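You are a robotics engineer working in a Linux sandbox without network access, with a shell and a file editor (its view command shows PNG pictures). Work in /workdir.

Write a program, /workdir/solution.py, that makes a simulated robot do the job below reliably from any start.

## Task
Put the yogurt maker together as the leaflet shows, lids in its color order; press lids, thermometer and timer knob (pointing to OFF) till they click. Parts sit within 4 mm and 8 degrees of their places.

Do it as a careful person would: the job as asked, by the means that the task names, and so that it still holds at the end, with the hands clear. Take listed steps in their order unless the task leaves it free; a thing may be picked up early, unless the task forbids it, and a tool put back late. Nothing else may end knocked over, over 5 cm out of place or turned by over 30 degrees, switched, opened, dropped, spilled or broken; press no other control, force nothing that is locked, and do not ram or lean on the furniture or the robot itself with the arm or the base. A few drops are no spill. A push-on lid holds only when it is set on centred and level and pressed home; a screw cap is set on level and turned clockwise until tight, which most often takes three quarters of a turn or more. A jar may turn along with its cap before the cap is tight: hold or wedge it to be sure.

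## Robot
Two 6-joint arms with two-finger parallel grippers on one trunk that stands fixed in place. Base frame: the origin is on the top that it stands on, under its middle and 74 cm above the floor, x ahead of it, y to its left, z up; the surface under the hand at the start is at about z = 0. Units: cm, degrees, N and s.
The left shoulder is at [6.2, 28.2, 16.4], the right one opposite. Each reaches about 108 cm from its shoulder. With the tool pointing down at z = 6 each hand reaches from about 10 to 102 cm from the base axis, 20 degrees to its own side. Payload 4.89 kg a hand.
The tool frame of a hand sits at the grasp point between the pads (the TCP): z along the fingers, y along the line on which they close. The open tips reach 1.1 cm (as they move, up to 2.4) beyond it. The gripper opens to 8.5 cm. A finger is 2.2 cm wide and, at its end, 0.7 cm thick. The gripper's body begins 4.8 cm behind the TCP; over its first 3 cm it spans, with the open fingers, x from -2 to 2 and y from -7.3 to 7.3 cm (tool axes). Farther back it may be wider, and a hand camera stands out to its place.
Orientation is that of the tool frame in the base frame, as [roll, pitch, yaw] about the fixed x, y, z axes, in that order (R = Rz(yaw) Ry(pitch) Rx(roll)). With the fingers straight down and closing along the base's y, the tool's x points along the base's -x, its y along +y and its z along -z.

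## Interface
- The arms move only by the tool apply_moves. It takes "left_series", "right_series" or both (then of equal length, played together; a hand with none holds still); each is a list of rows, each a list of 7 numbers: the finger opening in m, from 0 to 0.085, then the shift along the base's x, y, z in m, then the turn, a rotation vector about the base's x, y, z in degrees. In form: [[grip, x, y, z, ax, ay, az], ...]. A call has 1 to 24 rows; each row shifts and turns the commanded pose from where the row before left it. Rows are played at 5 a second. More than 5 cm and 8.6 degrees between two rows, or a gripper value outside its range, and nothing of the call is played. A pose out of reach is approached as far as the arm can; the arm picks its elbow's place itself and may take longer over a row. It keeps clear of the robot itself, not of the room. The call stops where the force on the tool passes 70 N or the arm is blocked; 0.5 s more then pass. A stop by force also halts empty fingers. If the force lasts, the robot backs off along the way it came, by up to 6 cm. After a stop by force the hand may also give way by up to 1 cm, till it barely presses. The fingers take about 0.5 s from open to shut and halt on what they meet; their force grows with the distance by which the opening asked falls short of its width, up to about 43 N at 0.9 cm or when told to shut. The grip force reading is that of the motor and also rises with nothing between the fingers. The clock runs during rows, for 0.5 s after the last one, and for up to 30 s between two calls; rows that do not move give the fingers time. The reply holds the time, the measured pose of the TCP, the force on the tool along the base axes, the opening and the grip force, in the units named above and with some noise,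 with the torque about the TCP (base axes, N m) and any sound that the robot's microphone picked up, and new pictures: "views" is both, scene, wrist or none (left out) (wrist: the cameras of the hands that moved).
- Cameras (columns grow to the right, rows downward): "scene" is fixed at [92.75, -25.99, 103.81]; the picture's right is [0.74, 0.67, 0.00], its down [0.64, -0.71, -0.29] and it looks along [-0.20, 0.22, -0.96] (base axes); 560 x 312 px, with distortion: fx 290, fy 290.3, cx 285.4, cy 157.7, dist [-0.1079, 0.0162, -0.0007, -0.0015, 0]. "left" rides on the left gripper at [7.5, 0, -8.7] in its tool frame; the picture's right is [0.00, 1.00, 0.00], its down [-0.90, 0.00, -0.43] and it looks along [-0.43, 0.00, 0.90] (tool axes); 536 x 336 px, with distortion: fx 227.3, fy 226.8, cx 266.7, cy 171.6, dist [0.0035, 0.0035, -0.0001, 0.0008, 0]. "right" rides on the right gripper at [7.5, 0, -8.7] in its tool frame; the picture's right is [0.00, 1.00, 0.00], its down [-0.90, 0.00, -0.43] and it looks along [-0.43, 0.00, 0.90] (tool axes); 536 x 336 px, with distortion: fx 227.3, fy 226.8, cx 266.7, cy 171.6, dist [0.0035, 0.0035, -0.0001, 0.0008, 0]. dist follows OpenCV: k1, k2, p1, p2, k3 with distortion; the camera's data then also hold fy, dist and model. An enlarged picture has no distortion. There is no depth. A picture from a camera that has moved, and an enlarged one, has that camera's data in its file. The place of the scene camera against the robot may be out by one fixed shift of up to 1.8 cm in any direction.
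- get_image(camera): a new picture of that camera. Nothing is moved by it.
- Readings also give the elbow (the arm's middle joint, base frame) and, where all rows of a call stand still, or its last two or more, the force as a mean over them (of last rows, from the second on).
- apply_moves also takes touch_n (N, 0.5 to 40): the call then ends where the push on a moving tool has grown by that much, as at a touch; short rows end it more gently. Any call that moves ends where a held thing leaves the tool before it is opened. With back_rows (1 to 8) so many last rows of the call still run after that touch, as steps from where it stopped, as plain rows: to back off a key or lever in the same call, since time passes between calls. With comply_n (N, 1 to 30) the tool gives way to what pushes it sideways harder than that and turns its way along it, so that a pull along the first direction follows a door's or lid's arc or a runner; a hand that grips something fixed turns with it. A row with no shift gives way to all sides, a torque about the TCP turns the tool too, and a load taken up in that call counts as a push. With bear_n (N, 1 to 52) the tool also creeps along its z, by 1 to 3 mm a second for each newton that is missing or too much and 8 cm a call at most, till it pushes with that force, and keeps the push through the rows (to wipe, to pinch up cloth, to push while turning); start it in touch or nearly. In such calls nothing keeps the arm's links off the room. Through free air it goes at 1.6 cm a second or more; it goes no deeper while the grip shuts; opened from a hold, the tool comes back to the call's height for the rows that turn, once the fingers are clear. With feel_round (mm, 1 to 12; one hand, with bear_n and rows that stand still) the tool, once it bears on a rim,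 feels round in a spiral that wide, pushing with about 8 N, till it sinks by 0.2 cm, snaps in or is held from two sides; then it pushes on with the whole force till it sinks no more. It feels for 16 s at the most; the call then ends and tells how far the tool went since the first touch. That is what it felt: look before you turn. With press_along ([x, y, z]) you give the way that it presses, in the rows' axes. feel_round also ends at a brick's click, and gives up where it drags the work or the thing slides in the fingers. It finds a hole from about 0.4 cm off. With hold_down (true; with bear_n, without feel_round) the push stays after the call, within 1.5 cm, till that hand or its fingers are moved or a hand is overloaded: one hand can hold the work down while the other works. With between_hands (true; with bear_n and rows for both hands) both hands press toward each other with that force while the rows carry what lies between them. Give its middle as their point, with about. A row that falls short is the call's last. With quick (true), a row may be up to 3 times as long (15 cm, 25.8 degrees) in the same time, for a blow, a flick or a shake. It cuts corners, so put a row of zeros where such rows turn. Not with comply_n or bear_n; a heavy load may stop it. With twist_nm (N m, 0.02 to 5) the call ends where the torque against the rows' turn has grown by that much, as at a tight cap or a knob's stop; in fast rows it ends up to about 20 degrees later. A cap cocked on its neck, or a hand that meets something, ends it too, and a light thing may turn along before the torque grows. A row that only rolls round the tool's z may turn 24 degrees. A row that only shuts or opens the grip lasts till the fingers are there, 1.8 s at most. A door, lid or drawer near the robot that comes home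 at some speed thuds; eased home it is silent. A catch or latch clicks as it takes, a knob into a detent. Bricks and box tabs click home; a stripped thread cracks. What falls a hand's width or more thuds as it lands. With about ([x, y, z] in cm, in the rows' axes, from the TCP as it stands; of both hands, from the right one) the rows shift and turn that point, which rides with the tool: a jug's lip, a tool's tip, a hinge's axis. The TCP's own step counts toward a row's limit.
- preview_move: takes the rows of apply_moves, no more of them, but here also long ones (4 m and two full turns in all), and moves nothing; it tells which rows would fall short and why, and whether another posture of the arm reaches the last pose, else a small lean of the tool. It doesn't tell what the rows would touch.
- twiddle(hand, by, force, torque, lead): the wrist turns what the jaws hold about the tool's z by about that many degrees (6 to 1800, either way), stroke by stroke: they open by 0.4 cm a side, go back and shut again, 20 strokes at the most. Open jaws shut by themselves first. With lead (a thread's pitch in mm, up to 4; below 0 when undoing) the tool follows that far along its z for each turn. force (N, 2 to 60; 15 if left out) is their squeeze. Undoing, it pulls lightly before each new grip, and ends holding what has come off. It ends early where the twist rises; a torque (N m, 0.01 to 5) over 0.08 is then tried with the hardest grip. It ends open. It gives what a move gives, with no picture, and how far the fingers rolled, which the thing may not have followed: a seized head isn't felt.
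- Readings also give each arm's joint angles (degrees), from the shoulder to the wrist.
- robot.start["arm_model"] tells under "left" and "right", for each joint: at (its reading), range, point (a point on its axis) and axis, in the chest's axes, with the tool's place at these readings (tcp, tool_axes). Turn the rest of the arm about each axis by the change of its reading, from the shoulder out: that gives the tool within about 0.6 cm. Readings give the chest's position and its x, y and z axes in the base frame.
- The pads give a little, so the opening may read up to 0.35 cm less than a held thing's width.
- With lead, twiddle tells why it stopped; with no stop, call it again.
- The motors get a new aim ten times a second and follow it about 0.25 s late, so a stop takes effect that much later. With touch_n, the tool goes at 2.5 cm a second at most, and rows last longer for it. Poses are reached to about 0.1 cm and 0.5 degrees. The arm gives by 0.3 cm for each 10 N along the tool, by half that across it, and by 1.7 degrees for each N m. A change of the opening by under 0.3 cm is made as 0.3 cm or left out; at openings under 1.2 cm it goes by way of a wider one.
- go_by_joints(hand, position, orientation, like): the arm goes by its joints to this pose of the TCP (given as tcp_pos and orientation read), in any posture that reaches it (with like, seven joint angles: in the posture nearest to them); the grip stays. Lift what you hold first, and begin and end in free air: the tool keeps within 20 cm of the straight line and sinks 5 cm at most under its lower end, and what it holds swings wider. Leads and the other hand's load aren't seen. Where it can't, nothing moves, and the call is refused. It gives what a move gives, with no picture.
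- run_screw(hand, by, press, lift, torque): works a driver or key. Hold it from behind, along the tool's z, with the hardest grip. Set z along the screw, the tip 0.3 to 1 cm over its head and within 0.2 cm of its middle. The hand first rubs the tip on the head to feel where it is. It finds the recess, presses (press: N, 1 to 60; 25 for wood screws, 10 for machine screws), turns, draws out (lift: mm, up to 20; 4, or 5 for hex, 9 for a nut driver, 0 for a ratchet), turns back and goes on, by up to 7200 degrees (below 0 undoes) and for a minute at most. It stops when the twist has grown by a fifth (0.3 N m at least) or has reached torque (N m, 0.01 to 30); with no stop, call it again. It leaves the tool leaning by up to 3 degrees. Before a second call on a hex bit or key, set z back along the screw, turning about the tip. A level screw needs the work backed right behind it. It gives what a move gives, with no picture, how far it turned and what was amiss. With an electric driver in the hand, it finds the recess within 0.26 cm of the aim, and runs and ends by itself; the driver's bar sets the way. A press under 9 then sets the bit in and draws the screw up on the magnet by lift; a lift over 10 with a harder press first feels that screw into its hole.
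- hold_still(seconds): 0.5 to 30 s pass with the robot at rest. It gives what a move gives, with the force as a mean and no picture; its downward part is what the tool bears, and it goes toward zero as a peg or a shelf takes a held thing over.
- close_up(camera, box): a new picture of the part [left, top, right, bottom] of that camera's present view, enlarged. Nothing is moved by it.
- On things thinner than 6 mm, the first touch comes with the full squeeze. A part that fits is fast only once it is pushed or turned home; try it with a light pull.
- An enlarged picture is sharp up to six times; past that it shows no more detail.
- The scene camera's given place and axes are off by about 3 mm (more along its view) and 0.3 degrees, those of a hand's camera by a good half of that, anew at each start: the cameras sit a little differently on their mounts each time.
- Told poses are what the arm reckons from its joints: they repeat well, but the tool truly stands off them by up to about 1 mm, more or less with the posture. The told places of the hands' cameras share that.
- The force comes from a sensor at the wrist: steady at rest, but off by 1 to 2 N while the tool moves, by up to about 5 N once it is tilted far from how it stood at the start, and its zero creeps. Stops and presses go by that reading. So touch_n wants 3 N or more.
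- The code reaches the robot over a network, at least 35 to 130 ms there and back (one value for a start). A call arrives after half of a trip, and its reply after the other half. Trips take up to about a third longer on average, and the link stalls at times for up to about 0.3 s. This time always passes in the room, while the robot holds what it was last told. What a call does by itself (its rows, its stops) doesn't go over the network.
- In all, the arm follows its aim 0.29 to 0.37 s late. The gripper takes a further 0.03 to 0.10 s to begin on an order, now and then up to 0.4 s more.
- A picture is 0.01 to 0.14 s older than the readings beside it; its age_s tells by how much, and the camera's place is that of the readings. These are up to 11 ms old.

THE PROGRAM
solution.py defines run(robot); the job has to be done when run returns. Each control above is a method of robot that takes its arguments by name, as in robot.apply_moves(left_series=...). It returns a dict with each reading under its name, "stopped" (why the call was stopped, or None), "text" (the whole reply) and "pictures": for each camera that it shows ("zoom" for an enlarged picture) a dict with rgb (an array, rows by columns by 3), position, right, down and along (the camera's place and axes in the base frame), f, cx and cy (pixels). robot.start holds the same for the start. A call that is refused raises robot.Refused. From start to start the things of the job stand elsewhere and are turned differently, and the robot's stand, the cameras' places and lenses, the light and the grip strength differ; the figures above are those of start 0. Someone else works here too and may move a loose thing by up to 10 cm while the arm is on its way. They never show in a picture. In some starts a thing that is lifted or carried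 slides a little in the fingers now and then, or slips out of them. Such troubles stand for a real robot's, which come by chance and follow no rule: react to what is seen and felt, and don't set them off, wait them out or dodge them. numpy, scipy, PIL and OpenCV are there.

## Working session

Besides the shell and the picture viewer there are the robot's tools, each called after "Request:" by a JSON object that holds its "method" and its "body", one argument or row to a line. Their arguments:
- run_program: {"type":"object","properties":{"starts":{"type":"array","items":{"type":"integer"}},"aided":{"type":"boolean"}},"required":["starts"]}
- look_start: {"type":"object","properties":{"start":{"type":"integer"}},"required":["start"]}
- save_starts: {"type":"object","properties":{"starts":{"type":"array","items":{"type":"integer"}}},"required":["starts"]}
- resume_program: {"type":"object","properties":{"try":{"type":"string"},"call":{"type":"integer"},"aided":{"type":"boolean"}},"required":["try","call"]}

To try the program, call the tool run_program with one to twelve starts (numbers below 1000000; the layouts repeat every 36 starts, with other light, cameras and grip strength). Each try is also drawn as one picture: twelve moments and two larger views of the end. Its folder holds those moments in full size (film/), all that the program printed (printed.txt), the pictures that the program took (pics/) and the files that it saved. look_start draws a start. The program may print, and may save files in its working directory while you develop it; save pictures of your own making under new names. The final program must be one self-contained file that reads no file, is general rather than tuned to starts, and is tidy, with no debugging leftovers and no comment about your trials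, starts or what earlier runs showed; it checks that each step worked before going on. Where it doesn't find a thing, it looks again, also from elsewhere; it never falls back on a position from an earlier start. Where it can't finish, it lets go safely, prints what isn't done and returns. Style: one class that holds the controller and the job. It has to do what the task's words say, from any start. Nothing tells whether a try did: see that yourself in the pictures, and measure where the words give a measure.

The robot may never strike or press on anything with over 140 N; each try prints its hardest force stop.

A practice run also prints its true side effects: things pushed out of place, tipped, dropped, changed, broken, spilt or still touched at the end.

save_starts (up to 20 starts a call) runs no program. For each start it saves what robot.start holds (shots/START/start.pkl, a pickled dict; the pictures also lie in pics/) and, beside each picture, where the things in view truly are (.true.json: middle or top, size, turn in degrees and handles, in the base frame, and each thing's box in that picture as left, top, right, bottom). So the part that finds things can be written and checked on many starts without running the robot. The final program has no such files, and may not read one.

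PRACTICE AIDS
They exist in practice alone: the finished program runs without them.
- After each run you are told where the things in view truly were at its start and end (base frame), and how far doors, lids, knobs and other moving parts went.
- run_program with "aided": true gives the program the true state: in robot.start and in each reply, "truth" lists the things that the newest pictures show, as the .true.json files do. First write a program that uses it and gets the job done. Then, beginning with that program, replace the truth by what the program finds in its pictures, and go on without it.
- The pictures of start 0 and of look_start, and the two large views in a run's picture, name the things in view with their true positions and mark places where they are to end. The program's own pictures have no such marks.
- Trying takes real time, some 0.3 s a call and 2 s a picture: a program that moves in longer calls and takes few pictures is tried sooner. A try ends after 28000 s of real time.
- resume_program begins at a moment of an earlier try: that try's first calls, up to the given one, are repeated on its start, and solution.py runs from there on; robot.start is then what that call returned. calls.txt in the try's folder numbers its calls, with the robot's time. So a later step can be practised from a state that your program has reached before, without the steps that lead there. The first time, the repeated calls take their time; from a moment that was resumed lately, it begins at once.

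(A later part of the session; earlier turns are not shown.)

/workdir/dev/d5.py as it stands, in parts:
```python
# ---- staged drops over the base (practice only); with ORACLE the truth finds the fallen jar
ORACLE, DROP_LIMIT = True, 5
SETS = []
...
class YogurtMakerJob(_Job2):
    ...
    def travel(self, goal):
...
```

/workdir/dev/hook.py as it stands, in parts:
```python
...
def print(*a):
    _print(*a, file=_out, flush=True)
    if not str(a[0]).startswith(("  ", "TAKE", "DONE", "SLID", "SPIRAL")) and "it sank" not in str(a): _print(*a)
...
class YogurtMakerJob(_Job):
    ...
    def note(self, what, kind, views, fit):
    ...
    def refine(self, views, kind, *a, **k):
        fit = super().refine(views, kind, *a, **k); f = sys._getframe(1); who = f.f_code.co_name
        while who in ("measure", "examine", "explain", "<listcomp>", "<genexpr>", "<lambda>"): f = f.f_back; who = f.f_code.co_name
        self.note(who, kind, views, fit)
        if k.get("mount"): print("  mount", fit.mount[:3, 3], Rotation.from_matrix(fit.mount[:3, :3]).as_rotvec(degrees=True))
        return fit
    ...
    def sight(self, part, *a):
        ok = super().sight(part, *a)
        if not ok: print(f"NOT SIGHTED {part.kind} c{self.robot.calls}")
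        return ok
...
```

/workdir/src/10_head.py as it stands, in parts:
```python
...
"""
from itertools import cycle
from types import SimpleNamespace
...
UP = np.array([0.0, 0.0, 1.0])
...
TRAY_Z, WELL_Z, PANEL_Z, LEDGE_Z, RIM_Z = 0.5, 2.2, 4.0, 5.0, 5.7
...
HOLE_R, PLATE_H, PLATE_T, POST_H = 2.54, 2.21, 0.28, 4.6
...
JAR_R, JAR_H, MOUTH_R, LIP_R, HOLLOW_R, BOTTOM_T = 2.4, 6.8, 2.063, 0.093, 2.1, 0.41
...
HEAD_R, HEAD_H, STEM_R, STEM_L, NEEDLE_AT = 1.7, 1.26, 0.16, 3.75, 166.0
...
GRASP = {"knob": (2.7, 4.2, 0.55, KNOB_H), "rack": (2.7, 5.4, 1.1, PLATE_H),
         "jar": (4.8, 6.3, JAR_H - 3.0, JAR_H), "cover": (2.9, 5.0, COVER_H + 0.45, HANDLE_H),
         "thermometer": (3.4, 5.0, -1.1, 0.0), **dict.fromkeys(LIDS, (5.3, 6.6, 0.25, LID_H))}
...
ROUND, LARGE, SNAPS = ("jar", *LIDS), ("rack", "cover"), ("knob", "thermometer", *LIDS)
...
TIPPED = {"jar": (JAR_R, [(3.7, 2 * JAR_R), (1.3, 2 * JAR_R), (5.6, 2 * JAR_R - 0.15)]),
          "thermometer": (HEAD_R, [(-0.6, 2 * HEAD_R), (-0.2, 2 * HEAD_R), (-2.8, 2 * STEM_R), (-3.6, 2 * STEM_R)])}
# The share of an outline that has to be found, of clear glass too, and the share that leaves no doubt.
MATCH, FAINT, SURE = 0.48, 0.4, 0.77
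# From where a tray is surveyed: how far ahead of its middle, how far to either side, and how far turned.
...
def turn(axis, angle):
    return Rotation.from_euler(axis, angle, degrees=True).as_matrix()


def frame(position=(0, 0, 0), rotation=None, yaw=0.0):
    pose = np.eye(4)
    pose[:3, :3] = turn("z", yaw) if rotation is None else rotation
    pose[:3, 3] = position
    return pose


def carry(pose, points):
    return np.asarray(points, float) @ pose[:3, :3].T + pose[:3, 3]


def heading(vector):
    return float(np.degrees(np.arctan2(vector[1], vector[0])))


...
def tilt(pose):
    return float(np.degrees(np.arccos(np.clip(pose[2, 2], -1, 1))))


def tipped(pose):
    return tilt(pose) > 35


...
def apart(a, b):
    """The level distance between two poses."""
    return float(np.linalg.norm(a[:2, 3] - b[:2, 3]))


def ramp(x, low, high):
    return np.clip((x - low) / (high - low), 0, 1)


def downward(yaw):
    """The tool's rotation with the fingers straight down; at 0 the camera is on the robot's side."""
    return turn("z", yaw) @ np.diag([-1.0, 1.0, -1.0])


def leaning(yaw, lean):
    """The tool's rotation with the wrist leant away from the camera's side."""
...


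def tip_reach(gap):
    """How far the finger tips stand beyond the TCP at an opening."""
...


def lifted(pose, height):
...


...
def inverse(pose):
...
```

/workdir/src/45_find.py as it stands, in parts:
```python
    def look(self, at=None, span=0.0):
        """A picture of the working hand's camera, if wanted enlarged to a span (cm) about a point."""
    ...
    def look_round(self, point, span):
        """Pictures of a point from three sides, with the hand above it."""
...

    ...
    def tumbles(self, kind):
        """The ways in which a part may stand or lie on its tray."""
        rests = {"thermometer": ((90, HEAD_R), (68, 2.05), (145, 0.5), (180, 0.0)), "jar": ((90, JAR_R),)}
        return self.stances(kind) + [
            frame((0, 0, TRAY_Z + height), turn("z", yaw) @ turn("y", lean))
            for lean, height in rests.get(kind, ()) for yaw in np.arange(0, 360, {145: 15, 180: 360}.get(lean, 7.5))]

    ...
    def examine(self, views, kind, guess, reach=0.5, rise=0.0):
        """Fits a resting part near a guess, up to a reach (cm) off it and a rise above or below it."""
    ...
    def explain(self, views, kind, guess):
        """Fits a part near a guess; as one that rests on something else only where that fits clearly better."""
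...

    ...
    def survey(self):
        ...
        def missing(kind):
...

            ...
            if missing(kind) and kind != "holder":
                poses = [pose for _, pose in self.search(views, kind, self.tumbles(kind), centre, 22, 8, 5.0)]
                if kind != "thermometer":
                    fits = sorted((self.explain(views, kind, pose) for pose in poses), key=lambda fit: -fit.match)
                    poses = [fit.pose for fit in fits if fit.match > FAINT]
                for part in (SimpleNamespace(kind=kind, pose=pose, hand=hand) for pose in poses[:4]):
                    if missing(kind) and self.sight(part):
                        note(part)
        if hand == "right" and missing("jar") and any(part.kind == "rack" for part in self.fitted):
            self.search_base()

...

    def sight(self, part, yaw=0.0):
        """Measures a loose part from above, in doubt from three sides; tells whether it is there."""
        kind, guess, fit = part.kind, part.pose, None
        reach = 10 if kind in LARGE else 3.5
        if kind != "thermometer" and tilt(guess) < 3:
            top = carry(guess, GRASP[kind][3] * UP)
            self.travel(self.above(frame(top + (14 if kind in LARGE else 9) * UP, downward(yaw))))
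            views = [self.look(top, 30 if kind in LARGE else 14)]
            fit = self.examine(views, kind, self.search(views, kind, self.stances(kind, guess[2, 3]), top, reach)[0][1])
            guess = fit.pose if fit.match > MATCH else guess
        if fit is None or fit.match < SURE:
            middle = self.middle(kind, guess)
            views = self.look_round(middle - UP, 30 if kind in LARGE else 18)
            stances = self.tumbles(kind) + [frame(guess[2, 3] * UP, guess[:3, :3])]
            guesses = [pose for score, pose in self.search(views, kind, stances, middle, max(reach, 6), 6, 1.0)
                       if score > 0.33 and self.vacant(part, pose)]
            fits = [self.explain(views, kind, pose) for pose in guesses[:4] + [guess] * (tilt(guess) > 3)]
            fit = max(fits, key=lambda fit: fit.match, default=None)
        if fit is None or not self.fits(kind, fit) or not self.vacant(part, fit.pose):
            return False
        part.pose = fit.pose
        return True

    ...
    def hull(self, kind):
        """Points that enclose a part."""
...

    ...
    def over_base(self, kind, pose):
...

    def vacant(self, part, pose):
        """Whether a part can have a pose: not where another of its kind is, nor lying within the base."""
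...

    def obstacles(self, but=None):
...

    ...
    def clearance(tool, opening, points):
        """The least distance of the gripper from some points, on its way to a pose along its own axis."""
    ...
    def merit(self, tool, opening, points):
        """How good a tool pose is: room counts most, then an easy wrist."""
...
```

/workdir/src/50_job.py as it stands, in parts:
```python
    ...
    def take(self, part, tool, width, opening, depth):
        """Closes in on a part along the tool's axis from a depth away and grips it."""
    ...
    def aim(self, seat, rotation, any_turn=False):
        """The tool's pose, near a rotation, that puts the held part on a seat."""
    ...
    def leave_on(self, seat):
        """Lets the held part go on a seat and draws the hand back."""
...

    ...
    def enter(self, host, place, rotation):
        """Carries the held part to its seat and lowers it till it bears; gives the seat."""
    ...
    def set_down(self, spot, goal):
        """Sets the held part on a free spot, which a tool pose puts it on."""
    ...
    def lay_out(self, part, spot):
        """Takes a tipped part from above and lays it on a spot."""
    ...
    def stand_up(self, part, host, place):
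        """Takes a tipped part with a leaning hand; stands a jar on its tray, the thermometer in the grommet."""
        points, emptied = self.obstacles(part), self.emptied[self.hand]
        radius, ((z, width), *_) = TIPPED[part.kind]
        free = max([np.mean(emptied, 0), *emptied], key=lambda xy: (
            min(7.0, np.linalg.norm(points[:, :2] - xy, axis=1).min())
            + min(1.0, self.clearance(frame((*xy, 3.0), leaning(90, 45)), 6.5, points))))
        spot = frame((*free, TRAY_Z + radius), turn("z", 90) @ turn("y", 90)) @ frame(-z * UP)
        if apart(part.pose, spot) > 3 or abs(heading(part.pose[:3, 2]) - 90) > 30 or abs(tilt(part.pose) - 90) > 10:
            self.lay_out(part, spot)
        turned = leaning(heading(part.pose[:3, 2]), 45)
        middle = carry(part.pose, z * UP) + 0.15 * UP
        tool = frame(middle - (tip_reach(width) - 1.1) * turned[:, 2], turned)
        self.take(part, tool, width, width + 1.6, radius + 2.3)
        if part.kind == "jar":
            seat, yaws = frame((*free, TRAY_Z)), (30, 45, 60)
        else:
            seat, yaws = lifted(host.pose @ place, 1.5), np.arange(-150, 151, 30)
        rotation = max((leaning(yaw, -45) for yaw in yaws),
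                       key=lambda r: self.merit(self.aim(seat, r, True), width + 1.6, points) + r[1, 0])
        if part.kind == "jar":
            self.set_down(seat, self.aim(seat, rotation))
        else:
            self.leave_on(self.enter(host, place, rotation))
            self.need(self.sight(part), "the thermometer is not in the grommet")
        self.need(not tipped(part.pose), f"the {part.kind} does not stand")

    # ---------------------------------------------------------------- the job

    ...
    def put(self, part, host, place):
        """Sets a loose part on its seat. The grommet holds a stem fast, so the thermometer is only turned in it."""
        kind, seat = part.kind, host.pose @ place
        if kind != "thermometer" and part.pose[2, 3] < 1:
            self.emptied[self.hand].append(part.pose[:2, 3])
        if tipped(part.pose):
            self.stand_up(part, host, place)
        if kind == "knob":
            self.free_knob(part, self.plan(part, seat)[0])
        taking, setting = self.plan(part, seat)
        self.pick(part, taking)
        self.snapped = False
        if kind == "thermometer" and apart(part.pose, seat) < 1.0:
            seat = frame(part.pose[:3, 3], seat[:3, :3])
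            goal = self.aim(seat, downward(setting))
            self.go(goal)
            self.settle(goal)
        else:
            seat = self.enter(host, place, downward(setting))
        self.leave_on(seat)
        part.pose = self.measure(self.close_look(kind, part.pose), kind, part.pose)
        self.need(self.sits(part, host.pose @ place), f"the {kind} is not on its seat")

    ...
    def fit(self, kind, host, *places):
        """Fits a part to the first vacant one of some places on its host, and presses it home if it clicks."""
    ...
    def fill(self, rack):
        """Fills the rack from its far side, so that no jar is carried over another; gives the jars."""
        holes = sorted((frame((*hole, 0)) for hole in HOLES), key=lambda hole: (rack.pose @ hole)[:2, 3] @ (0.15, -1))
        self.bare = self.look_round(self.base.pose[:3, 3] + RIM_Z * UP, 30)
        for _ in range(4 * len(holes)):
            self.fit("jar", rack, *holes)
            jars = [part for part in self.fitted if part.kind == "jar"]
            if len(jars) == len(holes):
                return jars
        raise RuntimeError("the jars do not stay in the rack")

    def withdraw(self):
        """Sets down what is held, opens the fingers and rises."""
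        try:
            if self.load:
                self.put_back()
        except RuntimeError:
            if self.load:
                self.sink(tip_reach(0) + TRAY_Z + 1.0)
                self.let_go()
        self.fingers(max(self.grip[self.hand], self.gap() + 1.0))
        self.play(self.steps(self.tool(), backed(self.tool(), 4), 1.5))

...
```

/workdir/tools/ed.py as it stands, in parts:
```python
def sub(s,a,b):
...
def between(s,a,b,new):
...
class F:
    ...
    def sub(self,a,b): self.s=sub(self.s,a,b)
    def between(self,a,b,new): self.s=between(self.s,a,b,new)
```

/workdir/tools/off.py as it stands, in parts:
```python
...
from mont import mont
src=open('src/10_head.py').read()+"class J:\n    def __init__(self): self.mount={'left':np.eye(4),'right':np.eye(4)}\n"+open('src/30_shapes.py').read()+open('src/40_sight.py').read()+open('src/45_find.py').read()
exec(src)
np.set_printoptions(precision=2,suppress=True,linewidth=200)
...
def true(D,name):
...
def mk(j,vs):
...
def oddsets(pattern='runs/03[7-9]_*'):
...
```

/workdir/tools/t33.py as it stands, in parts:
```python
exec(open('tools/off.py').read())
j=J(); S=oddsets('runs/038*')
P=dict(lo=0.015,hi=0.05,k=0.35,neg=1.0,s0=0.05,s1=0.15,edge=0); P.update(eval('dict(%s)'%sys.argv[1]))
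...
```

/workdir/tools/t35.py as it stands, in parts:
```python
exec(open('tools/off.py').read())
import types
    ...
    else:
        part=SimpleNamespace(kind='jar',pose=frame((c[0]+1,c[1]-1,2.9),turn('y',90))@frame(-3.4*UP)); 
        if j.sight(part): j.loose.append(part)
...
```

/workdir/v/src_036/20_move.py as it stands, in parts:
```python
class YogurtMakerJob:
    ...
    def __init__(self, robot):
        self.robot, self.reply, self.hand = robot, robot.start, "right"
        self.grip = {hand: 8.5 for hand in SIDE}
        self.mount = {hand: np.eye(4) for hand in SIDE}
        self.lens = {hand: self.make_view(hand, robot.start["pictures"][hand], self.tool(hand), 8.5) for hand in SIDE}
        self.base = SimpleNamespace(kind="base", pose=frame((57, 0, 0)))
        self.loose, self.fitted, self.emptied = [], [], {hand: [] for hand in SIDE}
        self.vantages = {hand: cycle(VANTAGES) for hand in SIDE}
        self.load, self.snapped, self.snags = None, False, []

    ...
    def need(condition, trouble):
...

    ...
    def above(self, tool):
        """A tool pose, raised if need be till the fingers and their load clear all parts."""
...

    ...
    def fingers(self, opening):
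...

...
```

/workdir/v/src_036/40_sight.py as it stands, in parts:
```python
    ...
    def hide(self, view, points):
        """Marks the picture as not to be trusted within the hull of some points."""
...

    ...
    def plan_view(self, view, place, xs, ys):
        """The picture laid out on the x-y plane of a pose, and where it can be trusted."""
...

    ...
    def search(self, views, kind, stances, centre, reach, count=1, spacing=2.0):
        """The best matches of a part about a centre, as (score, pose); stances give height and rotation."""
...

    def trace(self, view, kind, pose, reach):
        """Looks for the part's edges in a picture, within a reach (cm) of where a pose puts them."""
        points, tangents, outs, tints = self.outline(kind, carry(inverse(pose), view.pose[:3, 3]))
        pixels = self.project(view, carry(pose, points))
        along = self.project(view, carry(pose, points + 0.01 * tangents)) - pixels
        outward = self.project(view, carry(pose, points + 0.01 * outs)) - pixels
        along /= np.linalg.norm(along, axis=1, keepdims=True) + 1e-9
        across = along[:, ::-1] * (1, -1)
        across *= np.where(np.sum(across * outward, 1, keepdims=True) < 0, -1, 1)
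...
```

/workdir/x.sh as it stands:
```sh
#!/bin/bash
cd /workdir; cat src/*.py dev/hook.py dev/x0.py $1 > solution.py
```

```bash
cd /workdir; cp -r src v/src_038; python3 - <<'E'
exec(open('tools/ed.py').read())
with F('src/10_head.py') as f:
    f.sub('''# The share of an outline that has to be found''','''# The tilts at which they come to rest, flat or leaning on something, with the heights of their origins.
RESTS = {"jar": ((90, JAR_R), (66, 1.6), (27, 0.6)), "thermometer": ((90, HEAD_R), (68, 2.05), (145, 0.5), (180, 0.0))}
# Their headings when a leaning hand takes them: its wrist is then away from the leaflet and high above the table.
LAID = {"jar": -70, "thermometer": 90}
# The share of an outline that has to be found''')
with F('src/20_move.py') as f:
    f.sub('''        self.load, self.snapped, self.snags = None, False, []''','''        self.load, self.snapped, self.snags, self.bare = None, False, [], []''')
with F('src/40_sight.py') as f:
    f.sub('''    def trace(self, view, kind, pose, reach):''','''    def paled(self, view, before, place, steps):
        """A plan view of where a picture is paler than an earlier one (+1) and where its colour has stayed (-1)."""
        (now, free), (old, was_free) = (self.plan_view(v, place, steps, steps) for v in (view, before))
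        now, old = (np.log(cv2.GaussianBlur(rgb, (0, 0), 1.0) + 8) for rgb in (now, old))
        trusted, near = free * was_free > 0, np.ones((3, 3))
        old -= np.median(old[old.min(2) >= np.percentile(old.min(2), 90)], 0)
        now -= np.median((now - old)[trusted], 0)
        colour = cv2.erode(np.ptp(old, axis=2), near)
        loss = np.maximum(colour - np.ptp(now, axis=2), 0.35 * (now.min(2) - cv2.dilate(old.min(2), near)))
        pale = ramp(loss, 0.015, 0.05)
        return cv2.blur((pale - 0.85 * (1 - pale) * ramp(colour, 0.03, 0.1)) * trusted, (3, 3))

    @staticmethod
    def silhouette(views, points, marks, start):
        """The pose of a jar near a start that covers the most of what some views have marked at some points."""
        rng, best = np.random.default_rng(0), np.array([[*start, 0, 0, 0]])
        for share in 0.6 ** np.arange(8):
            trials = rng.choice(best, 1200) + share * rng.normal(0, (1.2, 1.2, 1.5, 0.8, 0.8, 0.8), (1200, 6))
            trials[:, 3:] /= np.linalg.norm(trials[:, 3:], axis=1, keepdims=True)
            score = np.zeros(len(trials))
            for view, mark in zip(views, marks):
                rays, way = points - view.pose[:3, 3], trials[:, :3] - view.pose[:3, 3]
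                rays /= np.linalg.norm(rays, axis=1, keepdims=True)
                slope, ahead = trials[:, 3:] @ rays.T + 1e-9, way @ rays.T
                level, half = np.sum(way * trials[:, 3:], 1, keepdims=True), JAR_H / 2 / np.abs(slope)
                t = np.clip((ahead - level * slope) / (1.0001 - slope ** 2), level / slope - half, level / slope + half)
                off_axis = np.sum(way * way, 1, keepdims=True) - 2 * t * ahead + t * t - (t * slope - level) ** 2
                score += (off_axis < (JAR_R - 0.1) ** 2) @ mark
            best = trials[np.argsort(-score)[:40]]
        middle, axis = best[0, :3], best[0, 3:] * np.sign(best[0, 5])
        return frame(middle - axis * JAR_H / 2, turn("z", heading(axis)) @ turn("y", np.degrees(np.arccos(axis[2]))))

    def trace(self, view, kind, pose, reach):''')
with F('src/45_find.py') as f:
    f.sub('''        rests = {"thermometer": ((90, HEAD_R), (68, 2.05), (145, 0.5), (180, 0.0)), "jar": ((90, JAR_R),)}
''','')
    f.sub('''for lean, height in rests.get(kind, ()) for yaw in np.arange(0, 360, {145: 15, 180: 360}.get(lean, 7.5))]''',
          '''for lean, height in RESTS.get(kind, ())
            for yaw in np.arange(0, 360, {27: 15, 145: 15, 180: 360}.get(lean, 7.5))]''')
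    f.between('''        if hand == "right" and missing("jar")''','''    def sight(self''','''        if hand == "right" and self.bare and missing("jar"):
            self.search_base(missing("jar"))

    def look_at_base(self):
        self.fingers(8.5)
        return self.look_round(self.base.pose[:3, 3] + RIM_Z * UP, 30)

    def search_base(self, count):
        """Lists jars that have fallen on the base: it has paled there since it was seen without jars."""
        views, place, steps = self.look_at_base(), lifted(frame(self.base.pose[:3, 3]), RIM_Z), np.arange(-24, 24, 0.15)
        for view in views:
            for jar in (part for part in self.loose + self.fitted if part.kind == "jar"):
                self.hide(view, carry(jar.pose, self.hull("jar")))
        marks = np.array([self.paled(view, before, place, steps) for view, before in zip(views, self.bare)])
        heat = cv2.GaussianBlur(np.maximum(marks, -0.3).mean(0), (0, 0), 12)[::3, ::3]
        points = carry(place, np.stack([*np.meshgrid(steps[::3], steps[::3]), 0 * heat], -1))
        for _ in range(count + 2):
            if count and heat.max() > 0.1:
                start = points[np.unravel_index(np.argmax(heat), heat.shape)]
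                distance = np.linalg.norm(points - start, axis=2)
                pose = self.silhouette(views, points[distance < 9], marks[:, ::3, ::3][:, distance < 9], start)
                part, heat = SimpleNamespace(kind="jar", pose=pose, hand=self.hand), heat * (distance > 5)
                if self.sight(part):
                    self.loose.append(part)
                    count -= 1

''')
    f.sub('''                       if score > 0.33 and self.vacant(part, pose)]
            fits = [self.explain(views, kind, pose) for pose in guesses[:4] + [guess] * (tilt(guess) > 3)]
''','''                       if score > 0.33 and self.vacant(part, pose)][:4]
            if kind == "jar":
                guesses += [guess, guess @ frame(JAR_H * UP, turn("y", 180))]
            fits = [self.explain(views, kind, pose) for pose in guesses]
''')
with F('src/50_job.py') as f:
    f.between('''        points, emptied = self.obstacles(part), self.emptied[self.hand]''','''    # ---------------------------------------------------------------- the job''','''        kind, points, emptied = part.kind, self.obstacles(part), self.emptied[self.hand]
        radius, ((z, width), *_) = TIPPED[kind]
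        yaws = np.arange(105, 166, 15) if kind == "jar" else np.arange(-150, 151, 30)

        def room(xy):
            taking = self.clearance(frame((*xy, 3.0), leaning(LAID[kind], 45)), 6.5, points)
            setting = max(self.clearance(frame((*xy, 5.0), leaning(yaw, -45)), 6.5, points) for yaw in yaws)
            return min(7.0, np.linalg.norm(points[:, :2] - xy, axis=1).min()) + 3 * min(1.0, taking, setting)

        free = max([np.mean(emptied, 0), *emptied], key=room)
        spot = frame((*free, TRAY_Z + radius), turn("z", LAID[kind]) @ turn("y", 90)) @ frame(-z * UP)
        if apart(part.pose, spot) > 3 or part.pose[:3, 2] @ spot[:3, 2] < 0.9 or abs(tilt(part.pose) - 90) > 10:
            self.lay_out(part, spot)
        turned = leaning(heading(part.pose[:3, 2]), 45)
        middle = carry(part.pose, z * UP) + 0.15 * UP
        tool = frame(middle - (tip_reach(width) - 1.1) * turned[:, 2], turned)
        self.take(part, tool, width, width + 1.6, radius + 2.3)
        seat = frame((*free, TRAY_Z)) if kind == "jar" else lifted(host.pose @ place, 1.5)
        rotation = max((leaning(yaw, -45) for yaw in yaws),
                       key=lambda r: self.merit(self.aim(seat, r, True), width + 1.6, points) + r[1, 0])
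        if kind == "jar":
            self.set_down(seat, self.aim(seat, rotation))
        else:
            self.leave_on(self.enter(host, place, rotation))
            self.need(self.sight(part), "the thermometer is not in the grommet")
        self.need(not tipped(part.pose), f"the {kind} does not stand")

''')
    f.sub('''        if kind != "thermometer" and part.pose[2, 3] < 1:''','''        if kind in ROUND + LARGE and abs(part.pose[2, 3] - TRAY_Z) < 0.25:''')
    f.between('''        self.bare = self.look_round''','''    def withdraw''','''        self.bare = self.look_at_base()
        return [self.fit("jar", rack, *holes) for _ in holes]

''')
E
awk 'length>120' src/*.py; python3 -c "
exec(open('src/10_head.py').read())
for y in (30,60,105,120,150,-90): print(y, leaning(y,-45)[1,0])"
export OMP_NUM_THREADS=1 OPENBLAS_NUM_THREADS=1; python3 tools/t35.py 0 > v/o1.txt 2>&1 & python3 tools/t35.py 1 > v/o2.txt 2>&1; wait; sort v/o1.txt v/o2.txt
```

```text
30 -0.3535533905932737
60 -0.6123724356957945
105 -0.6830127018922193
120 -0.6123724356957946
150 -0.3535533905932737
-90 0.7071067811865475
037_start14 [ 0.41 -3.2   5.9 ] 56 [] [1.4, 'm0.51'] 4s
037_start14 [-6.62 -4.28  6.1 ] 111 [] [1.4, 'm0.42'] 4s
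037_start15 [ 6.23 -4.13  6.2 ] 44 [] [1.4, 'm0.39'] 4s
037_start15 [15.21  6.92  4.  ] 26 ['d0.00 a0'] [1.4, 'm0.87'] 6s
037_start15 [6.33 3.68 5.9 ] 56 [] [1.4, 'm0.34'] 4s
037_start28 [  6.09 -16.87   3.3 ] 68 ['d0.00 a0'] [1.4, 'm0.76'] 6s
037_start28 [ 7.21 -3.09  5.9 ] 56 [] [1.4, 'm0.41'] 3s
038_start14 [ 0.67 -4.05  5.9 ] 54 ['d0.19 a14'] [0.1, 'm0.45'] 4s
038_start14 [-14.44   0.69   4.5 ] 3 ['d0.01 a0'] [0.3, 'm0.79'] 6s
038_start14 [-5.35 -2.52  6.8 ] 90 ['d0.01 a0'] [0.1, 'm0.64'] 4s
038_start14 [-6.42  4.26  6.  ] 52 ['d0.02 a0'] [0.0, 'm0.69'] 4s
038_start14 [-7.43 -4.44  5.9 ] 56 ['d0.18 a3'] [0.0, 'm0.56'] 4s
038_start17 [ 6.21 -4.15  6.2 ] 46 ['d0.03 a1'] [0.2, 'm0.76'] 5s
038_start20 [-0.21 -3.24  5.9 ] 56 ['d0.00 a0'] [0.1, 'm0.67'] 5s
038_start20 [-6.61 -0.8   6.7 ] 90 ['d0.01 a0'] [0.1, 'm0.59'] 4s
038_start20 [-6.93 -0.51  7.8 ] 0 ['d0.11 a0'] ['m0.84'] 1s
038_start27 [ 1.13 -4.44  6.3 ] 72 ['d0.05 a1'] [0.1, 'm0.68'] 4s
038_start27 [-14.61 -10.39   4.1 ] 28 ['d0.01 a0'] [0.6, 'm0.84'] 5s
038_start27 [-16.24  -1.25   3.4 ] 65 ['d0.00 a0'] [0.5, 'm0.78'] 5s
038_start3 [-2.67 -4.4   6.7 ] 90 [] [0.3, 'm0.39'] 4s
038_start3 [-6.97 -4.91  6.2 ] 43 ['d0.00 a0'] [0.2, 'm0.85'] 4s
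038_start5 [-3.79 -8.28  9.1 ] 0 ['d0.12 a0'] ['m0.82'] 1s
038_start5 [-6.44 -0.64  7.8 ] 0 ['d0.01 a0'] [0.1, 'm0.77'] 4s
```

```bash
cd /workdir; sed -i 's/yaws = np.arange(105, 166, 15) if kind == "jar"/yaws = (105, 120, 135) if kind == "jar"/' src/50_job.py; cat > tools/t36.py <<'E'
exec(open('tools/off.py').read().replace("exec(src)","exec(src.replace('rng, best = np.random.default_rng(0)','rng, best = np.random.default_rng()'))"))
S=oddsets('runs/038*')
for name,e,o in [S[i] for i in eval(sys.argv[1])]:
    j=J(); j.hand='right'; j.base=SimpleNamespace(kind='base',pose=e['base']); j.fitted=[]
    near=mk(j,o['near']); true=o['pose']; j.bare=mk(j,e['bare']); j.look_at_base=lambda:mk(j,e['wide'])
    def d(p): return f"{np.linalg.norm(j.middle('jar',p)-j.middle('jar',true)):.2f}/{np.degrees(np.arccos(min(1,p[:3,2]@true[:3,2]))):.0f}"
    def sight(part):
        out=[d(part.pose)]
        for g in (part.pose,part.pose@frame(JAR_H*UP,turn('y',180))):
            f=j.explain(near,'jar',g); f2=j.explain(near,'jar',f.pose); out.append(f"[{f.match:.2f} {d(f.pose)} > {f2.match:.2f} {d(f2.pose)}]")
        print(name,o['true']['tilt'],*out,flush=True); return True
    j.sight=sight
    for k in range(4):
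        j.loose=[SimpleNamespace(kind='jar',pose=p,hand='right') for p in e['known']]; j.search_base(1)
E
export OMP_NUM_THREADS=1 OPENBLAS_NUM_THREADS=1; python3 tools/t36.py "[1,0]" > v/o1.txt 2>&1 & python3 tools/t36.py "[12,4]" > v/o2.txt 2>&1; wait; cat v/o1.txt v/o2.txt
```

```text
038_start14 54 0.85/16 [0.41 0.90/16 > 0.40 0.90/17] [0.36 0.89/164 > 0.36 0.88/164]
038_start14 54 0.87/13 [0.40 0.93/14 > 0.41 0.93/14] [0.35 1.13/167 > 0.36 1.12/167]
038_start14 54 0.77/14 [0.45 0.88/14 > 0.45 0.88/14] [0.36 0.77/166 > 0.37 0.82/166]
038_start14 54 1.10/12 [0.57 0.35/1 > 0.69 0.00/0] [0.35 1.10/168 > 0.35 1.09/168]
038_start14 56 0.22/3 [0.58 0.17/3 > 0.57 0.17/3] [0.42 0.37/176 > 0.44 0.48/176]
038_start14 56 0.22/3 [0.58 0.17/3 > 0.58 0.17/3] [0.42 0.27/177 > 0.43 0.43/177]
038_start14 56 0.26/4 [0.53 0.20/4 > 0.55 0.23/4] [0.44 0.36/176 > 0.44 0.68/176]
038_start14 56 0.15/3 [0.59 0.08/3 > 0.59 0.08/3] [0.47 0.02/177 > 0.48 0.03/177]
038_start3 90 0.62/138 [0.42 0.61/138 > 0.40 0.62/138] [0.40 0.66/42 > 0.40 0.65/42]
038_start3 90 0.68/140 [0.41 0.68/140 > 0.42 0.75/140] [0.41 0.73/40 > 0.41 0.72/40]
038_start3 90 0.62/139 [0.42 0.65/139 > 0.40 0.59/139] [0.39 0.65/41 > 0.40 0.67/41]
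038_start3 90 0.63/139 [0.42 0.62/139 > 0.40 0.62/139] [0.40 0.67/41 > 0.39 0.66/41]
038_start14 90 0.27/178 [0.42 0.39/178 > 0.41 0.39/178] [0.65 0.06/0 > 0.64 0.06/0]
038_start14 90 0.33/3 [0.64 0.01/0 > 0.64 0.01/0] [0.43 0.32/177 > 0.41 0.39/177]
038_start14 90 0.32/1 [0.65 0.01/0 > 0.64 0.01/0] [0.42 0.40/178 > 0.42 0.45/175]
038_start14 90 0.31/1 [0.64 0.03/0 > 0.64 0.03/0] [0.42 0.41/179 > 0.41 0.45/175]
```

```bash
cd /workdir; cat > tools/t37.py <<'E'
exec(open('tools/off.py').read())
S=oddsets('runs/03[78]*')[int(sys.argv[1])::2]
rng=np.random.default_rng(1)
for name,e,o in S:
    j=J(); t0=time.time(); j.base=SimpleNamespace(kind='base',pose=e['base'])
    near=mk(j,o['near']); true=o['pose']; c=j.middle('jar',true)
    if not j.over_base('jar',true) or tilt(true)<10: continue
    for v in near:
        for p in e['known']:
            if sys.argv[2]=='hide': j.hide(v,carry(p,j.hull('jar')))
    a=rng.uniform(0,7); mid=np.array([c[0]+.7*np.cos(a),c[1]+.7*np.sin(a),6.4])
    poses=[frame(mid,turn('z',yaw)@turn('y',lean))@frame(-JAR_H/2*UP) for lean in range(45,130,17) for yaw in np.arange(0,360,15)]
    fits=sorted((j.examine(near,'jar',p,1.2,0.8) for p in poses),key=lambda f:-f.match)
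    def d(p): return np.linalg.norm(j.middle('jar',p)-c),np.degrees(np.arccos(min(1,p[:3,2]@true[:3,2])))
    good=[f for f in fits if d(f.pose)[0]<.5 and d(f.pose)[1]<7]; bad=[f for f in fits if f not in good and (d(f.pose)[0]>1 or d(f.pose)[1]>15)]
    f2=j.explain(near,'jar',fits[0].pose)
    print(name,o['true']['tilt'],'best %.2f %.2f/%.0f'%(fits[0].match,*d(fits[0].pose)),'again %.2f %.2f/%.0f'%(f2.match,*d(f2.pose)),'good',[round(f.match,2) for f in good[:3]],'bad %.2f'%bad[0].match,f'{time.time()-t0:.0f}s',flush=True)
E
export OMP_NUM_THREADS=1 OPENBLAS_NUM_THREADS=1; python3 tools/t37.py 0 no > v/o1.txt 2>&1 & python3 tools/t37.py 1 no > v/o2.txt 2>&1; wait; sort v/o1.txt v/o2.txt
```

```text
                                                                                          ^^^^^^^^^^^^^
                                                                                          ^^^^^^^^^^^^^
    good=[f for f in fits if d(f.pose)[0]<.5 and d(f.pose)[1]<7]; bad=[f for f in fits if f not in good and (d(f.pose)[0]>1 or d(f.pose)[1]>15)]
    good=[f for f in fits if d(f.pose)[0]<.5 and d(f.pose)[1]<7]; bad=[f for f in fits if f not in good and (d(f.pose)[0]>1 or d(f.pose)[1]>15)]
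  File "/workdir/tools/t37.py", line 15, in <module>
  File "/workdir/tools/t37.py", line 15, in <module>
Traceback (most recent call last):
Traceback (most recent call last):
ValueError: The truth value of an array with more than one element is ambiguous. Use a.any() or a.all()
ValueError: The truth value of an array with more than one element is ambiguous. Use a.any() or a.all()
```

```bash
cd /workdir; sed -i 's/f not in good and //' tools/t37.py; export OMP_NUM_THREADS=1 OPENBLAS_NUM_THREADS=1; python3 tools/t37.py 0 no > v/o1.txt 2>&1 & python3 tools/t37.py 1 no > v/o2.txt 2>&1; wait; sort v/o1.txt v/o2.txt
```

```text
037_start14 111 best 0.57 0.11/2 again 0.58 0.10/2 good [np.float64(0.57), np.float64(0.53)] bad 0.45 30s
037_start14 56 best 0.75 0.02/0 again 0.74 0.02/0 good [np.float64(0.75), np.float64(0.74), np.float64(0.68)] bad 0.48 30s
037_start15 44 best 0.74 0.00/0 again 0.74 0.00/0 good [np.float64(0.74), np.float64(0.54), np.float64(0.42)] bad 0.39 30s
037_start15 56 best 0.68 0.01/0 again 0.68 0.01/0 good [np.float64(0.68), np.float64(0.68), np.float64(0.47)] bad 0.37 31s
037_start28 56 best 0.72 0.00/0 again 0.72 0.00/0 good [np.float64(0.72), np.float64(0.71), np.float64(0.49)] bad 0.40 29s
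038_start14 52 best 0.68 0.00/0 again 0.68 0.01/0 good [np.float64(0.68), np.float64(0.68), np.float64(0.54)] bad 0.44 28s
038_start14 54 best 0.69 0.00/0 again 0.69 0.00/0 good [np.float64(0.69), np.float64(0.68), np.float64(0.45)] bad 0.46 28s
038_start14 56 best 0.55 0.25/4 again 0.55 0.08/4 good [np.float64(0.55)] bad 0.49 28s
038_start14 90 best 0.63 0.08/0 again 0.62 0.08/0 good [np.float64(0.63), np.float64(0.6), np.float64(0.51)] bad 0.46 28s
038_start17 46 best 0.73 0.05/1 again 0.74 0.05/1 good [np.float64(0.73), np.float64(0.54), np.float64(0.53)] bad 0.43 29s
038_start20 56 best 0.66 0.00/0 again 0.66 0.00/0 good [np.float64(0.66), np.float64(0.65), np.float64(0.58)] bad 0.44 29s
038_start20 90 best 0.58 0.03/0 again 0.59 0.02/0 good [np.float64(0.58), np.float64(0.5), np.float64(0.46)] bad 0.39 30s
038_start27 72 best 0.68 0.08/3 again 0.65 0.08/3 good [np.float64(0.68), np.float64(0.66), np.float64(0.56)] bad 0.46 32s
038_start3 43 best 0.85 0.00/0 again 0.85 0.00/0 good [np.float64(0.85), np.float64(0.61), np.float64(0.51)] bad 0.47 31s
038_start3 90 best 0.63 0.04/1 again 0.67 0.04/2 good [np.float64(0.63), np.float64(0.57), np.float64(0.56)] bad 0.53 30s
```

```bash
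cd /workdir; python3 - <<'E'
exec(open('tools/ed.py').read())
with F('src/10_head.py') as f:
    f.sub('''# The share of an outline that has to be found, of clear glass too, and the share that leaves no doubt.
MATCH, FAINT, SURE = 0.48, 0.4, 0.77''','''# The share of an outline that has to be found: as a rule, of clear glass, amid the rack's edges, and beyond doubt.
MATCH, FAINT, DISTINCT, SURE = 0.48, 0.4, 0.53, 0.77''')
with F('src/40_sight.py') as f:
    f.between('''    @staticmethod
    def silhouette''','''    def trace(self''','')
    f.sub('''        pale = ramp(loss, 0.015, 0.05)
        return cv2.blur((pale - 0.85 * (1 - pale) * ramp(colour, 0.03, 0.1)) * trusted, (3, 3))''','''        pale = ramp(loss, 0.015, 0.05)
        return (pale - 0.3 * (1 - pale) * ramp(colour, 0.03, 0.1)) * trusted''')
    f.sub('''"""A plan view of where a picture is paler than an earlier one (+1) and where its colour has stayed (-1)."""''',
          '''"""A plan view of where a picture is paler than an earlier one (over 0) or has kept its colour (under 0)."""''')
with F('src/45_find.py') as f:
    f.between('''        marks = np.array([self.paled''','''    def sight(self''','''        marks = [self.paled(view, before, place, steps) for view, before in zip(views, self.bare)]
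        heat = cv2.GaussianBlur(np.mean(marks, 0), (0, 0), 12)
        for _ in range(count + 2):
            _, peak, _, cell = cv2.minMaxLoc(heat)
            cv2.circle(heat, cell, 33, 0, -1)
            middle = carry(place, (*steps[list(cell)], 0.7))
            part = SimpleNamespace(kind="jar", pose=self.jar_about(middle, 0, 90), hand=self.hand)
            if count and peak > 0.1 and self.sight(part):
                self.loose.append(part)
                count -= 1

    @staticmethod
    def jar_about(middle, yaw, lean):
        return frame(middle, turn("z", yaw) @ turn("y", lean)) @ frame(-JAR_H / 2 * UP)

    def puzzle_out(self, part, guess):
        """The best fit of a part near a guess, however it rests, to pictures from three sides; None if none fits."""
        kind, middle = part.kind, self.middle(part.kind, guess)
        views = self.look_round(middle - UP, 30 if kind in LARGE else 18)
        fallen = kind == "jar" and self.over_base(kind, guess)
        stances = self.tumbles(kind) + [frame(guess[2, 3] * UP, guess[:3, :3])]
        stances += [frame(z * UP) for z in (WELL_Z, WELL_Z + PLATE_H, RIM_Z) if fallen]
        found = self.search(views, kind, stances, middle, 10 if kind in LARGE else 6, 6, 1.0)
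        guesses = [pose for score, pose in found if score > 0.33 and self.vacant(part, pose)][:4]
        fits = [self.explain(views, kind, pose) for pose in guesses + [guess] * (kind == "jar")]
        if fallen:
            for z, lean in product((6.3, 7.5), (56, 90, 41, 73, 107, 124, 26, 141)):
                if not any(fit.match > DISTINCT + 0.08 and self.vacant(part, fit.pose) for fit in fits):
                    poses = [self.jar_about((*middle[:2], z), yaw, lean) for yaw in range(0, 360, 15)]
                    fits += [self.examine(views, kind, pose, 1.2, 0.8) for pose in poses]
        fits = [fit for fit in fits if fit.match > DISTINCT or not fallen]
        return max((fit for fit in fits if self.vacant(part, fit.pose)), key=lambda fit: fit.match, default=None)

''')
    f.between('''        reach = 10 if kind in LARGE else 3.5
''','''        if fit is None or not self.fits''','''        if kind != "thermometer" and tilt(guess) < 3:
            top, (height, span, reach) = carry(guess, GRASP[kind][3] * UP), (14, 30, 10) if kind in LARGE else (9, 14, 3.5)
            self.travel(self.above(frame(top + height * UP, downward(yaw))))
            views = [self.look(top, span)]
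            fit = self.examine(views, kind, self.search(views, kind, self.stances(kind, guess[2, 3]), top, reach)[0][1])
            guess = fit.pose if fit.match > MATCH else guess
        if fit is None or fit.match < SURE:
            fit = self.puzzle_out(part, guess)
''')
    f.sub('''            top, (height, span, reach) = carry(guess, GRASP[kind][3] * UP), (14, 30, 10) if kind in LARGE else (9, 14, 3.5)
''','''            top = carry(guess, GRASP[kind][3] * UP)
            height, span, reach = (14, 30, 10) if kind in LARGE else (9, 14, 3.5)
''')
with F('src/10_head.py') as f:
    f.sub('from itertools import cycle','from itertools import cycle, product')
E
awk 'length>120' src/*.py; sed -i "s/j.base=SimpleNamespace(kind='base',pose=e\['base'\]); j.fitted=\[\]/j.base=SimpleNamespace(kind='base',pose=e['base']); j.fitted=[]/; s/pose=frame((c\[0\]+1,c\[1\]-1,2.9),turn('y',90))@frame(-3.4\*UP)/pose=j.jar_about((c[0]+.6,c[1]-.6,6.4),0,90)/" tools/t35.py
export OMP_NUM_THREADS=1 OPENBLAS_NUM_THREADS=1; python3 tools/t35.py 0 > v/o1.txt 2>&1 & python3 tools/t35.py 1 > v/o2.txt 2>&1; wait; sort v/o1.txt v/o2.txt
```

```text
037_start14 [ 0.41 -3.2   5.9 ] 56 ['d0.02 a0'] [0.8, 'm0.75'] 9s
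037_start14 [-6.62 -4.28  6.1 ] 111 ['d0.24 a3'] [0.8, 'm0.54'] 99s
037_start15 [ 6.23 -4.13  6.2 ] 44 ['d0.12 a1'] [0.8, 'm0.64'] 8s
037_start15 [15.21  6.92  4.  ] 26 ['d0.00 a0'] [0.8, 'm0.87'] 4s
037_start15 [6.33 3.68 5.9 ] 56 ['d0.01 a0'] [0.8, 'm0.68'] 9s
037_start28 [  6.09 -16.87   3.3 ] 68 ['d0.00 a0'] [0.8, 'm0.76'] 4s
037_start28 [ 7.21 -3.09  5.9 ] 56 ['d0.00 a0'] [0.8, 'm0.72'] 10s
038_start14 [ 0.67 -4.05  5.9 ] 54 ['d0.01 a0'] [0.8, 'm0.68'] 10s
038_start14 [-14.44   0.69   4.5 ] 3 ['d0.02 a0'] [0.4, 'm0.78'] 4s
038_start14 [-5.35 -2.52  6.8 ] 90 ['d0.00 a0'] [0.7, 'm0.64'] 15s
038_start14 [-6.42  4.26  6.  ] 52 ['d0.00 a0'] [0.5, 'm0.69'] 9s
038_start14 [-7.43 -4.44  5.9 ] 56 ['d0.08 a1'] [0.2, 'm0.64'] 9s
038_start17 [ 6.21 -4.15  6.2 ] 46 ['d0.02 a1'] [0.9, 'm0.75'] 10s
038_start20 [-0.21 -3.24  5.9 ] 56 ['d0.00 a0'] [0.5, 'm0.66'] 10s
038_start20 [-6.61 -0.8   6.7 ] 90 ['d0.07 a1'] [0.6, 'm0.56'] 99s
038_start20 [-6.93 -0.51  7.8 ] 0 ['d0.08 a0'] [0.6, 'm0.68'] 4s
038_start27 [ 1.13 -4.44  6.3 ] 72 ['d0.06 a1'] [0.6, 'm0.68'] 30s
038_start27 [-14.61 -10.39   4.1 ] 28 ['d0.01 a0'] [2.1, 'm0.83'] 5s
038_start27 [-16.24  -1.25   3.4 ] 65 ['d0.00 a0'] [1.0, 'm0.79'] 5s
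038_start3 [-2.67 -4.4   6.7 ] 90 ['d0.01 a0'] [0.9, 'm0.70'] 17s
038_start3 [-6.97 -4.91  6.2 ] 43 ['d0.01 a0'] [0.2, 'm0.85'] 23s
038_start5 [-3.79 -8.28  9.1 ] 0 ['d0.05 a0'] [3.0, 'm0.73'] 4s
038_start5 [-6.44 -0.64  7.8 ] 0 ['d0.06 a0'] [0.4, 'm0.74'] 4s
```

```bash
cd /workdir; cp dev/d5.py dev/d5_oracle.py; python3 - <<'E'
s=open('/workdir/dev/d5.py').read()
s=s[:s.index('    def search_base')].replace('ORACLE, DROP_LIMIT = True, 5','DROP_LIMIT = 4')
s+='''    def search_base(self, count):
        n = len(self.loose); super().search_base(count)
        print("BASE SEARCH", [f"{carry(inverse(self.base.pose), self.middle('jar', p.pose))} tilt {tilt(p.pose):.0f}" for p in self.loose[n:]])
'''
open('/workdir/dev/d5.py','w').write(s)
E
sed -i 's/if not ok: print(f"NOT SIGHTED/if not ok: print(f"  NOT SIGHTED/' dev/hook.py; sed -i 's/while who in ("measure", "examine", "explain"/while who in ("measure", "examine", "explain"/' dev/hook.py
python3 - <<'E'
s=open('/workdir/dev/hook.py').read()
s=s.replace('''        self.note(who, kind, views, fit)
        if k.get("mount")''','''        if who != "puzzle_out" or fit.match > 0.5: self.note(who, kind, views, fit)
        if k.get("mount")''')
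open('/workdir/dev/hook.py','w').write(s)
E
./x.sh dev/d5.py
```

```text
(no output)
```

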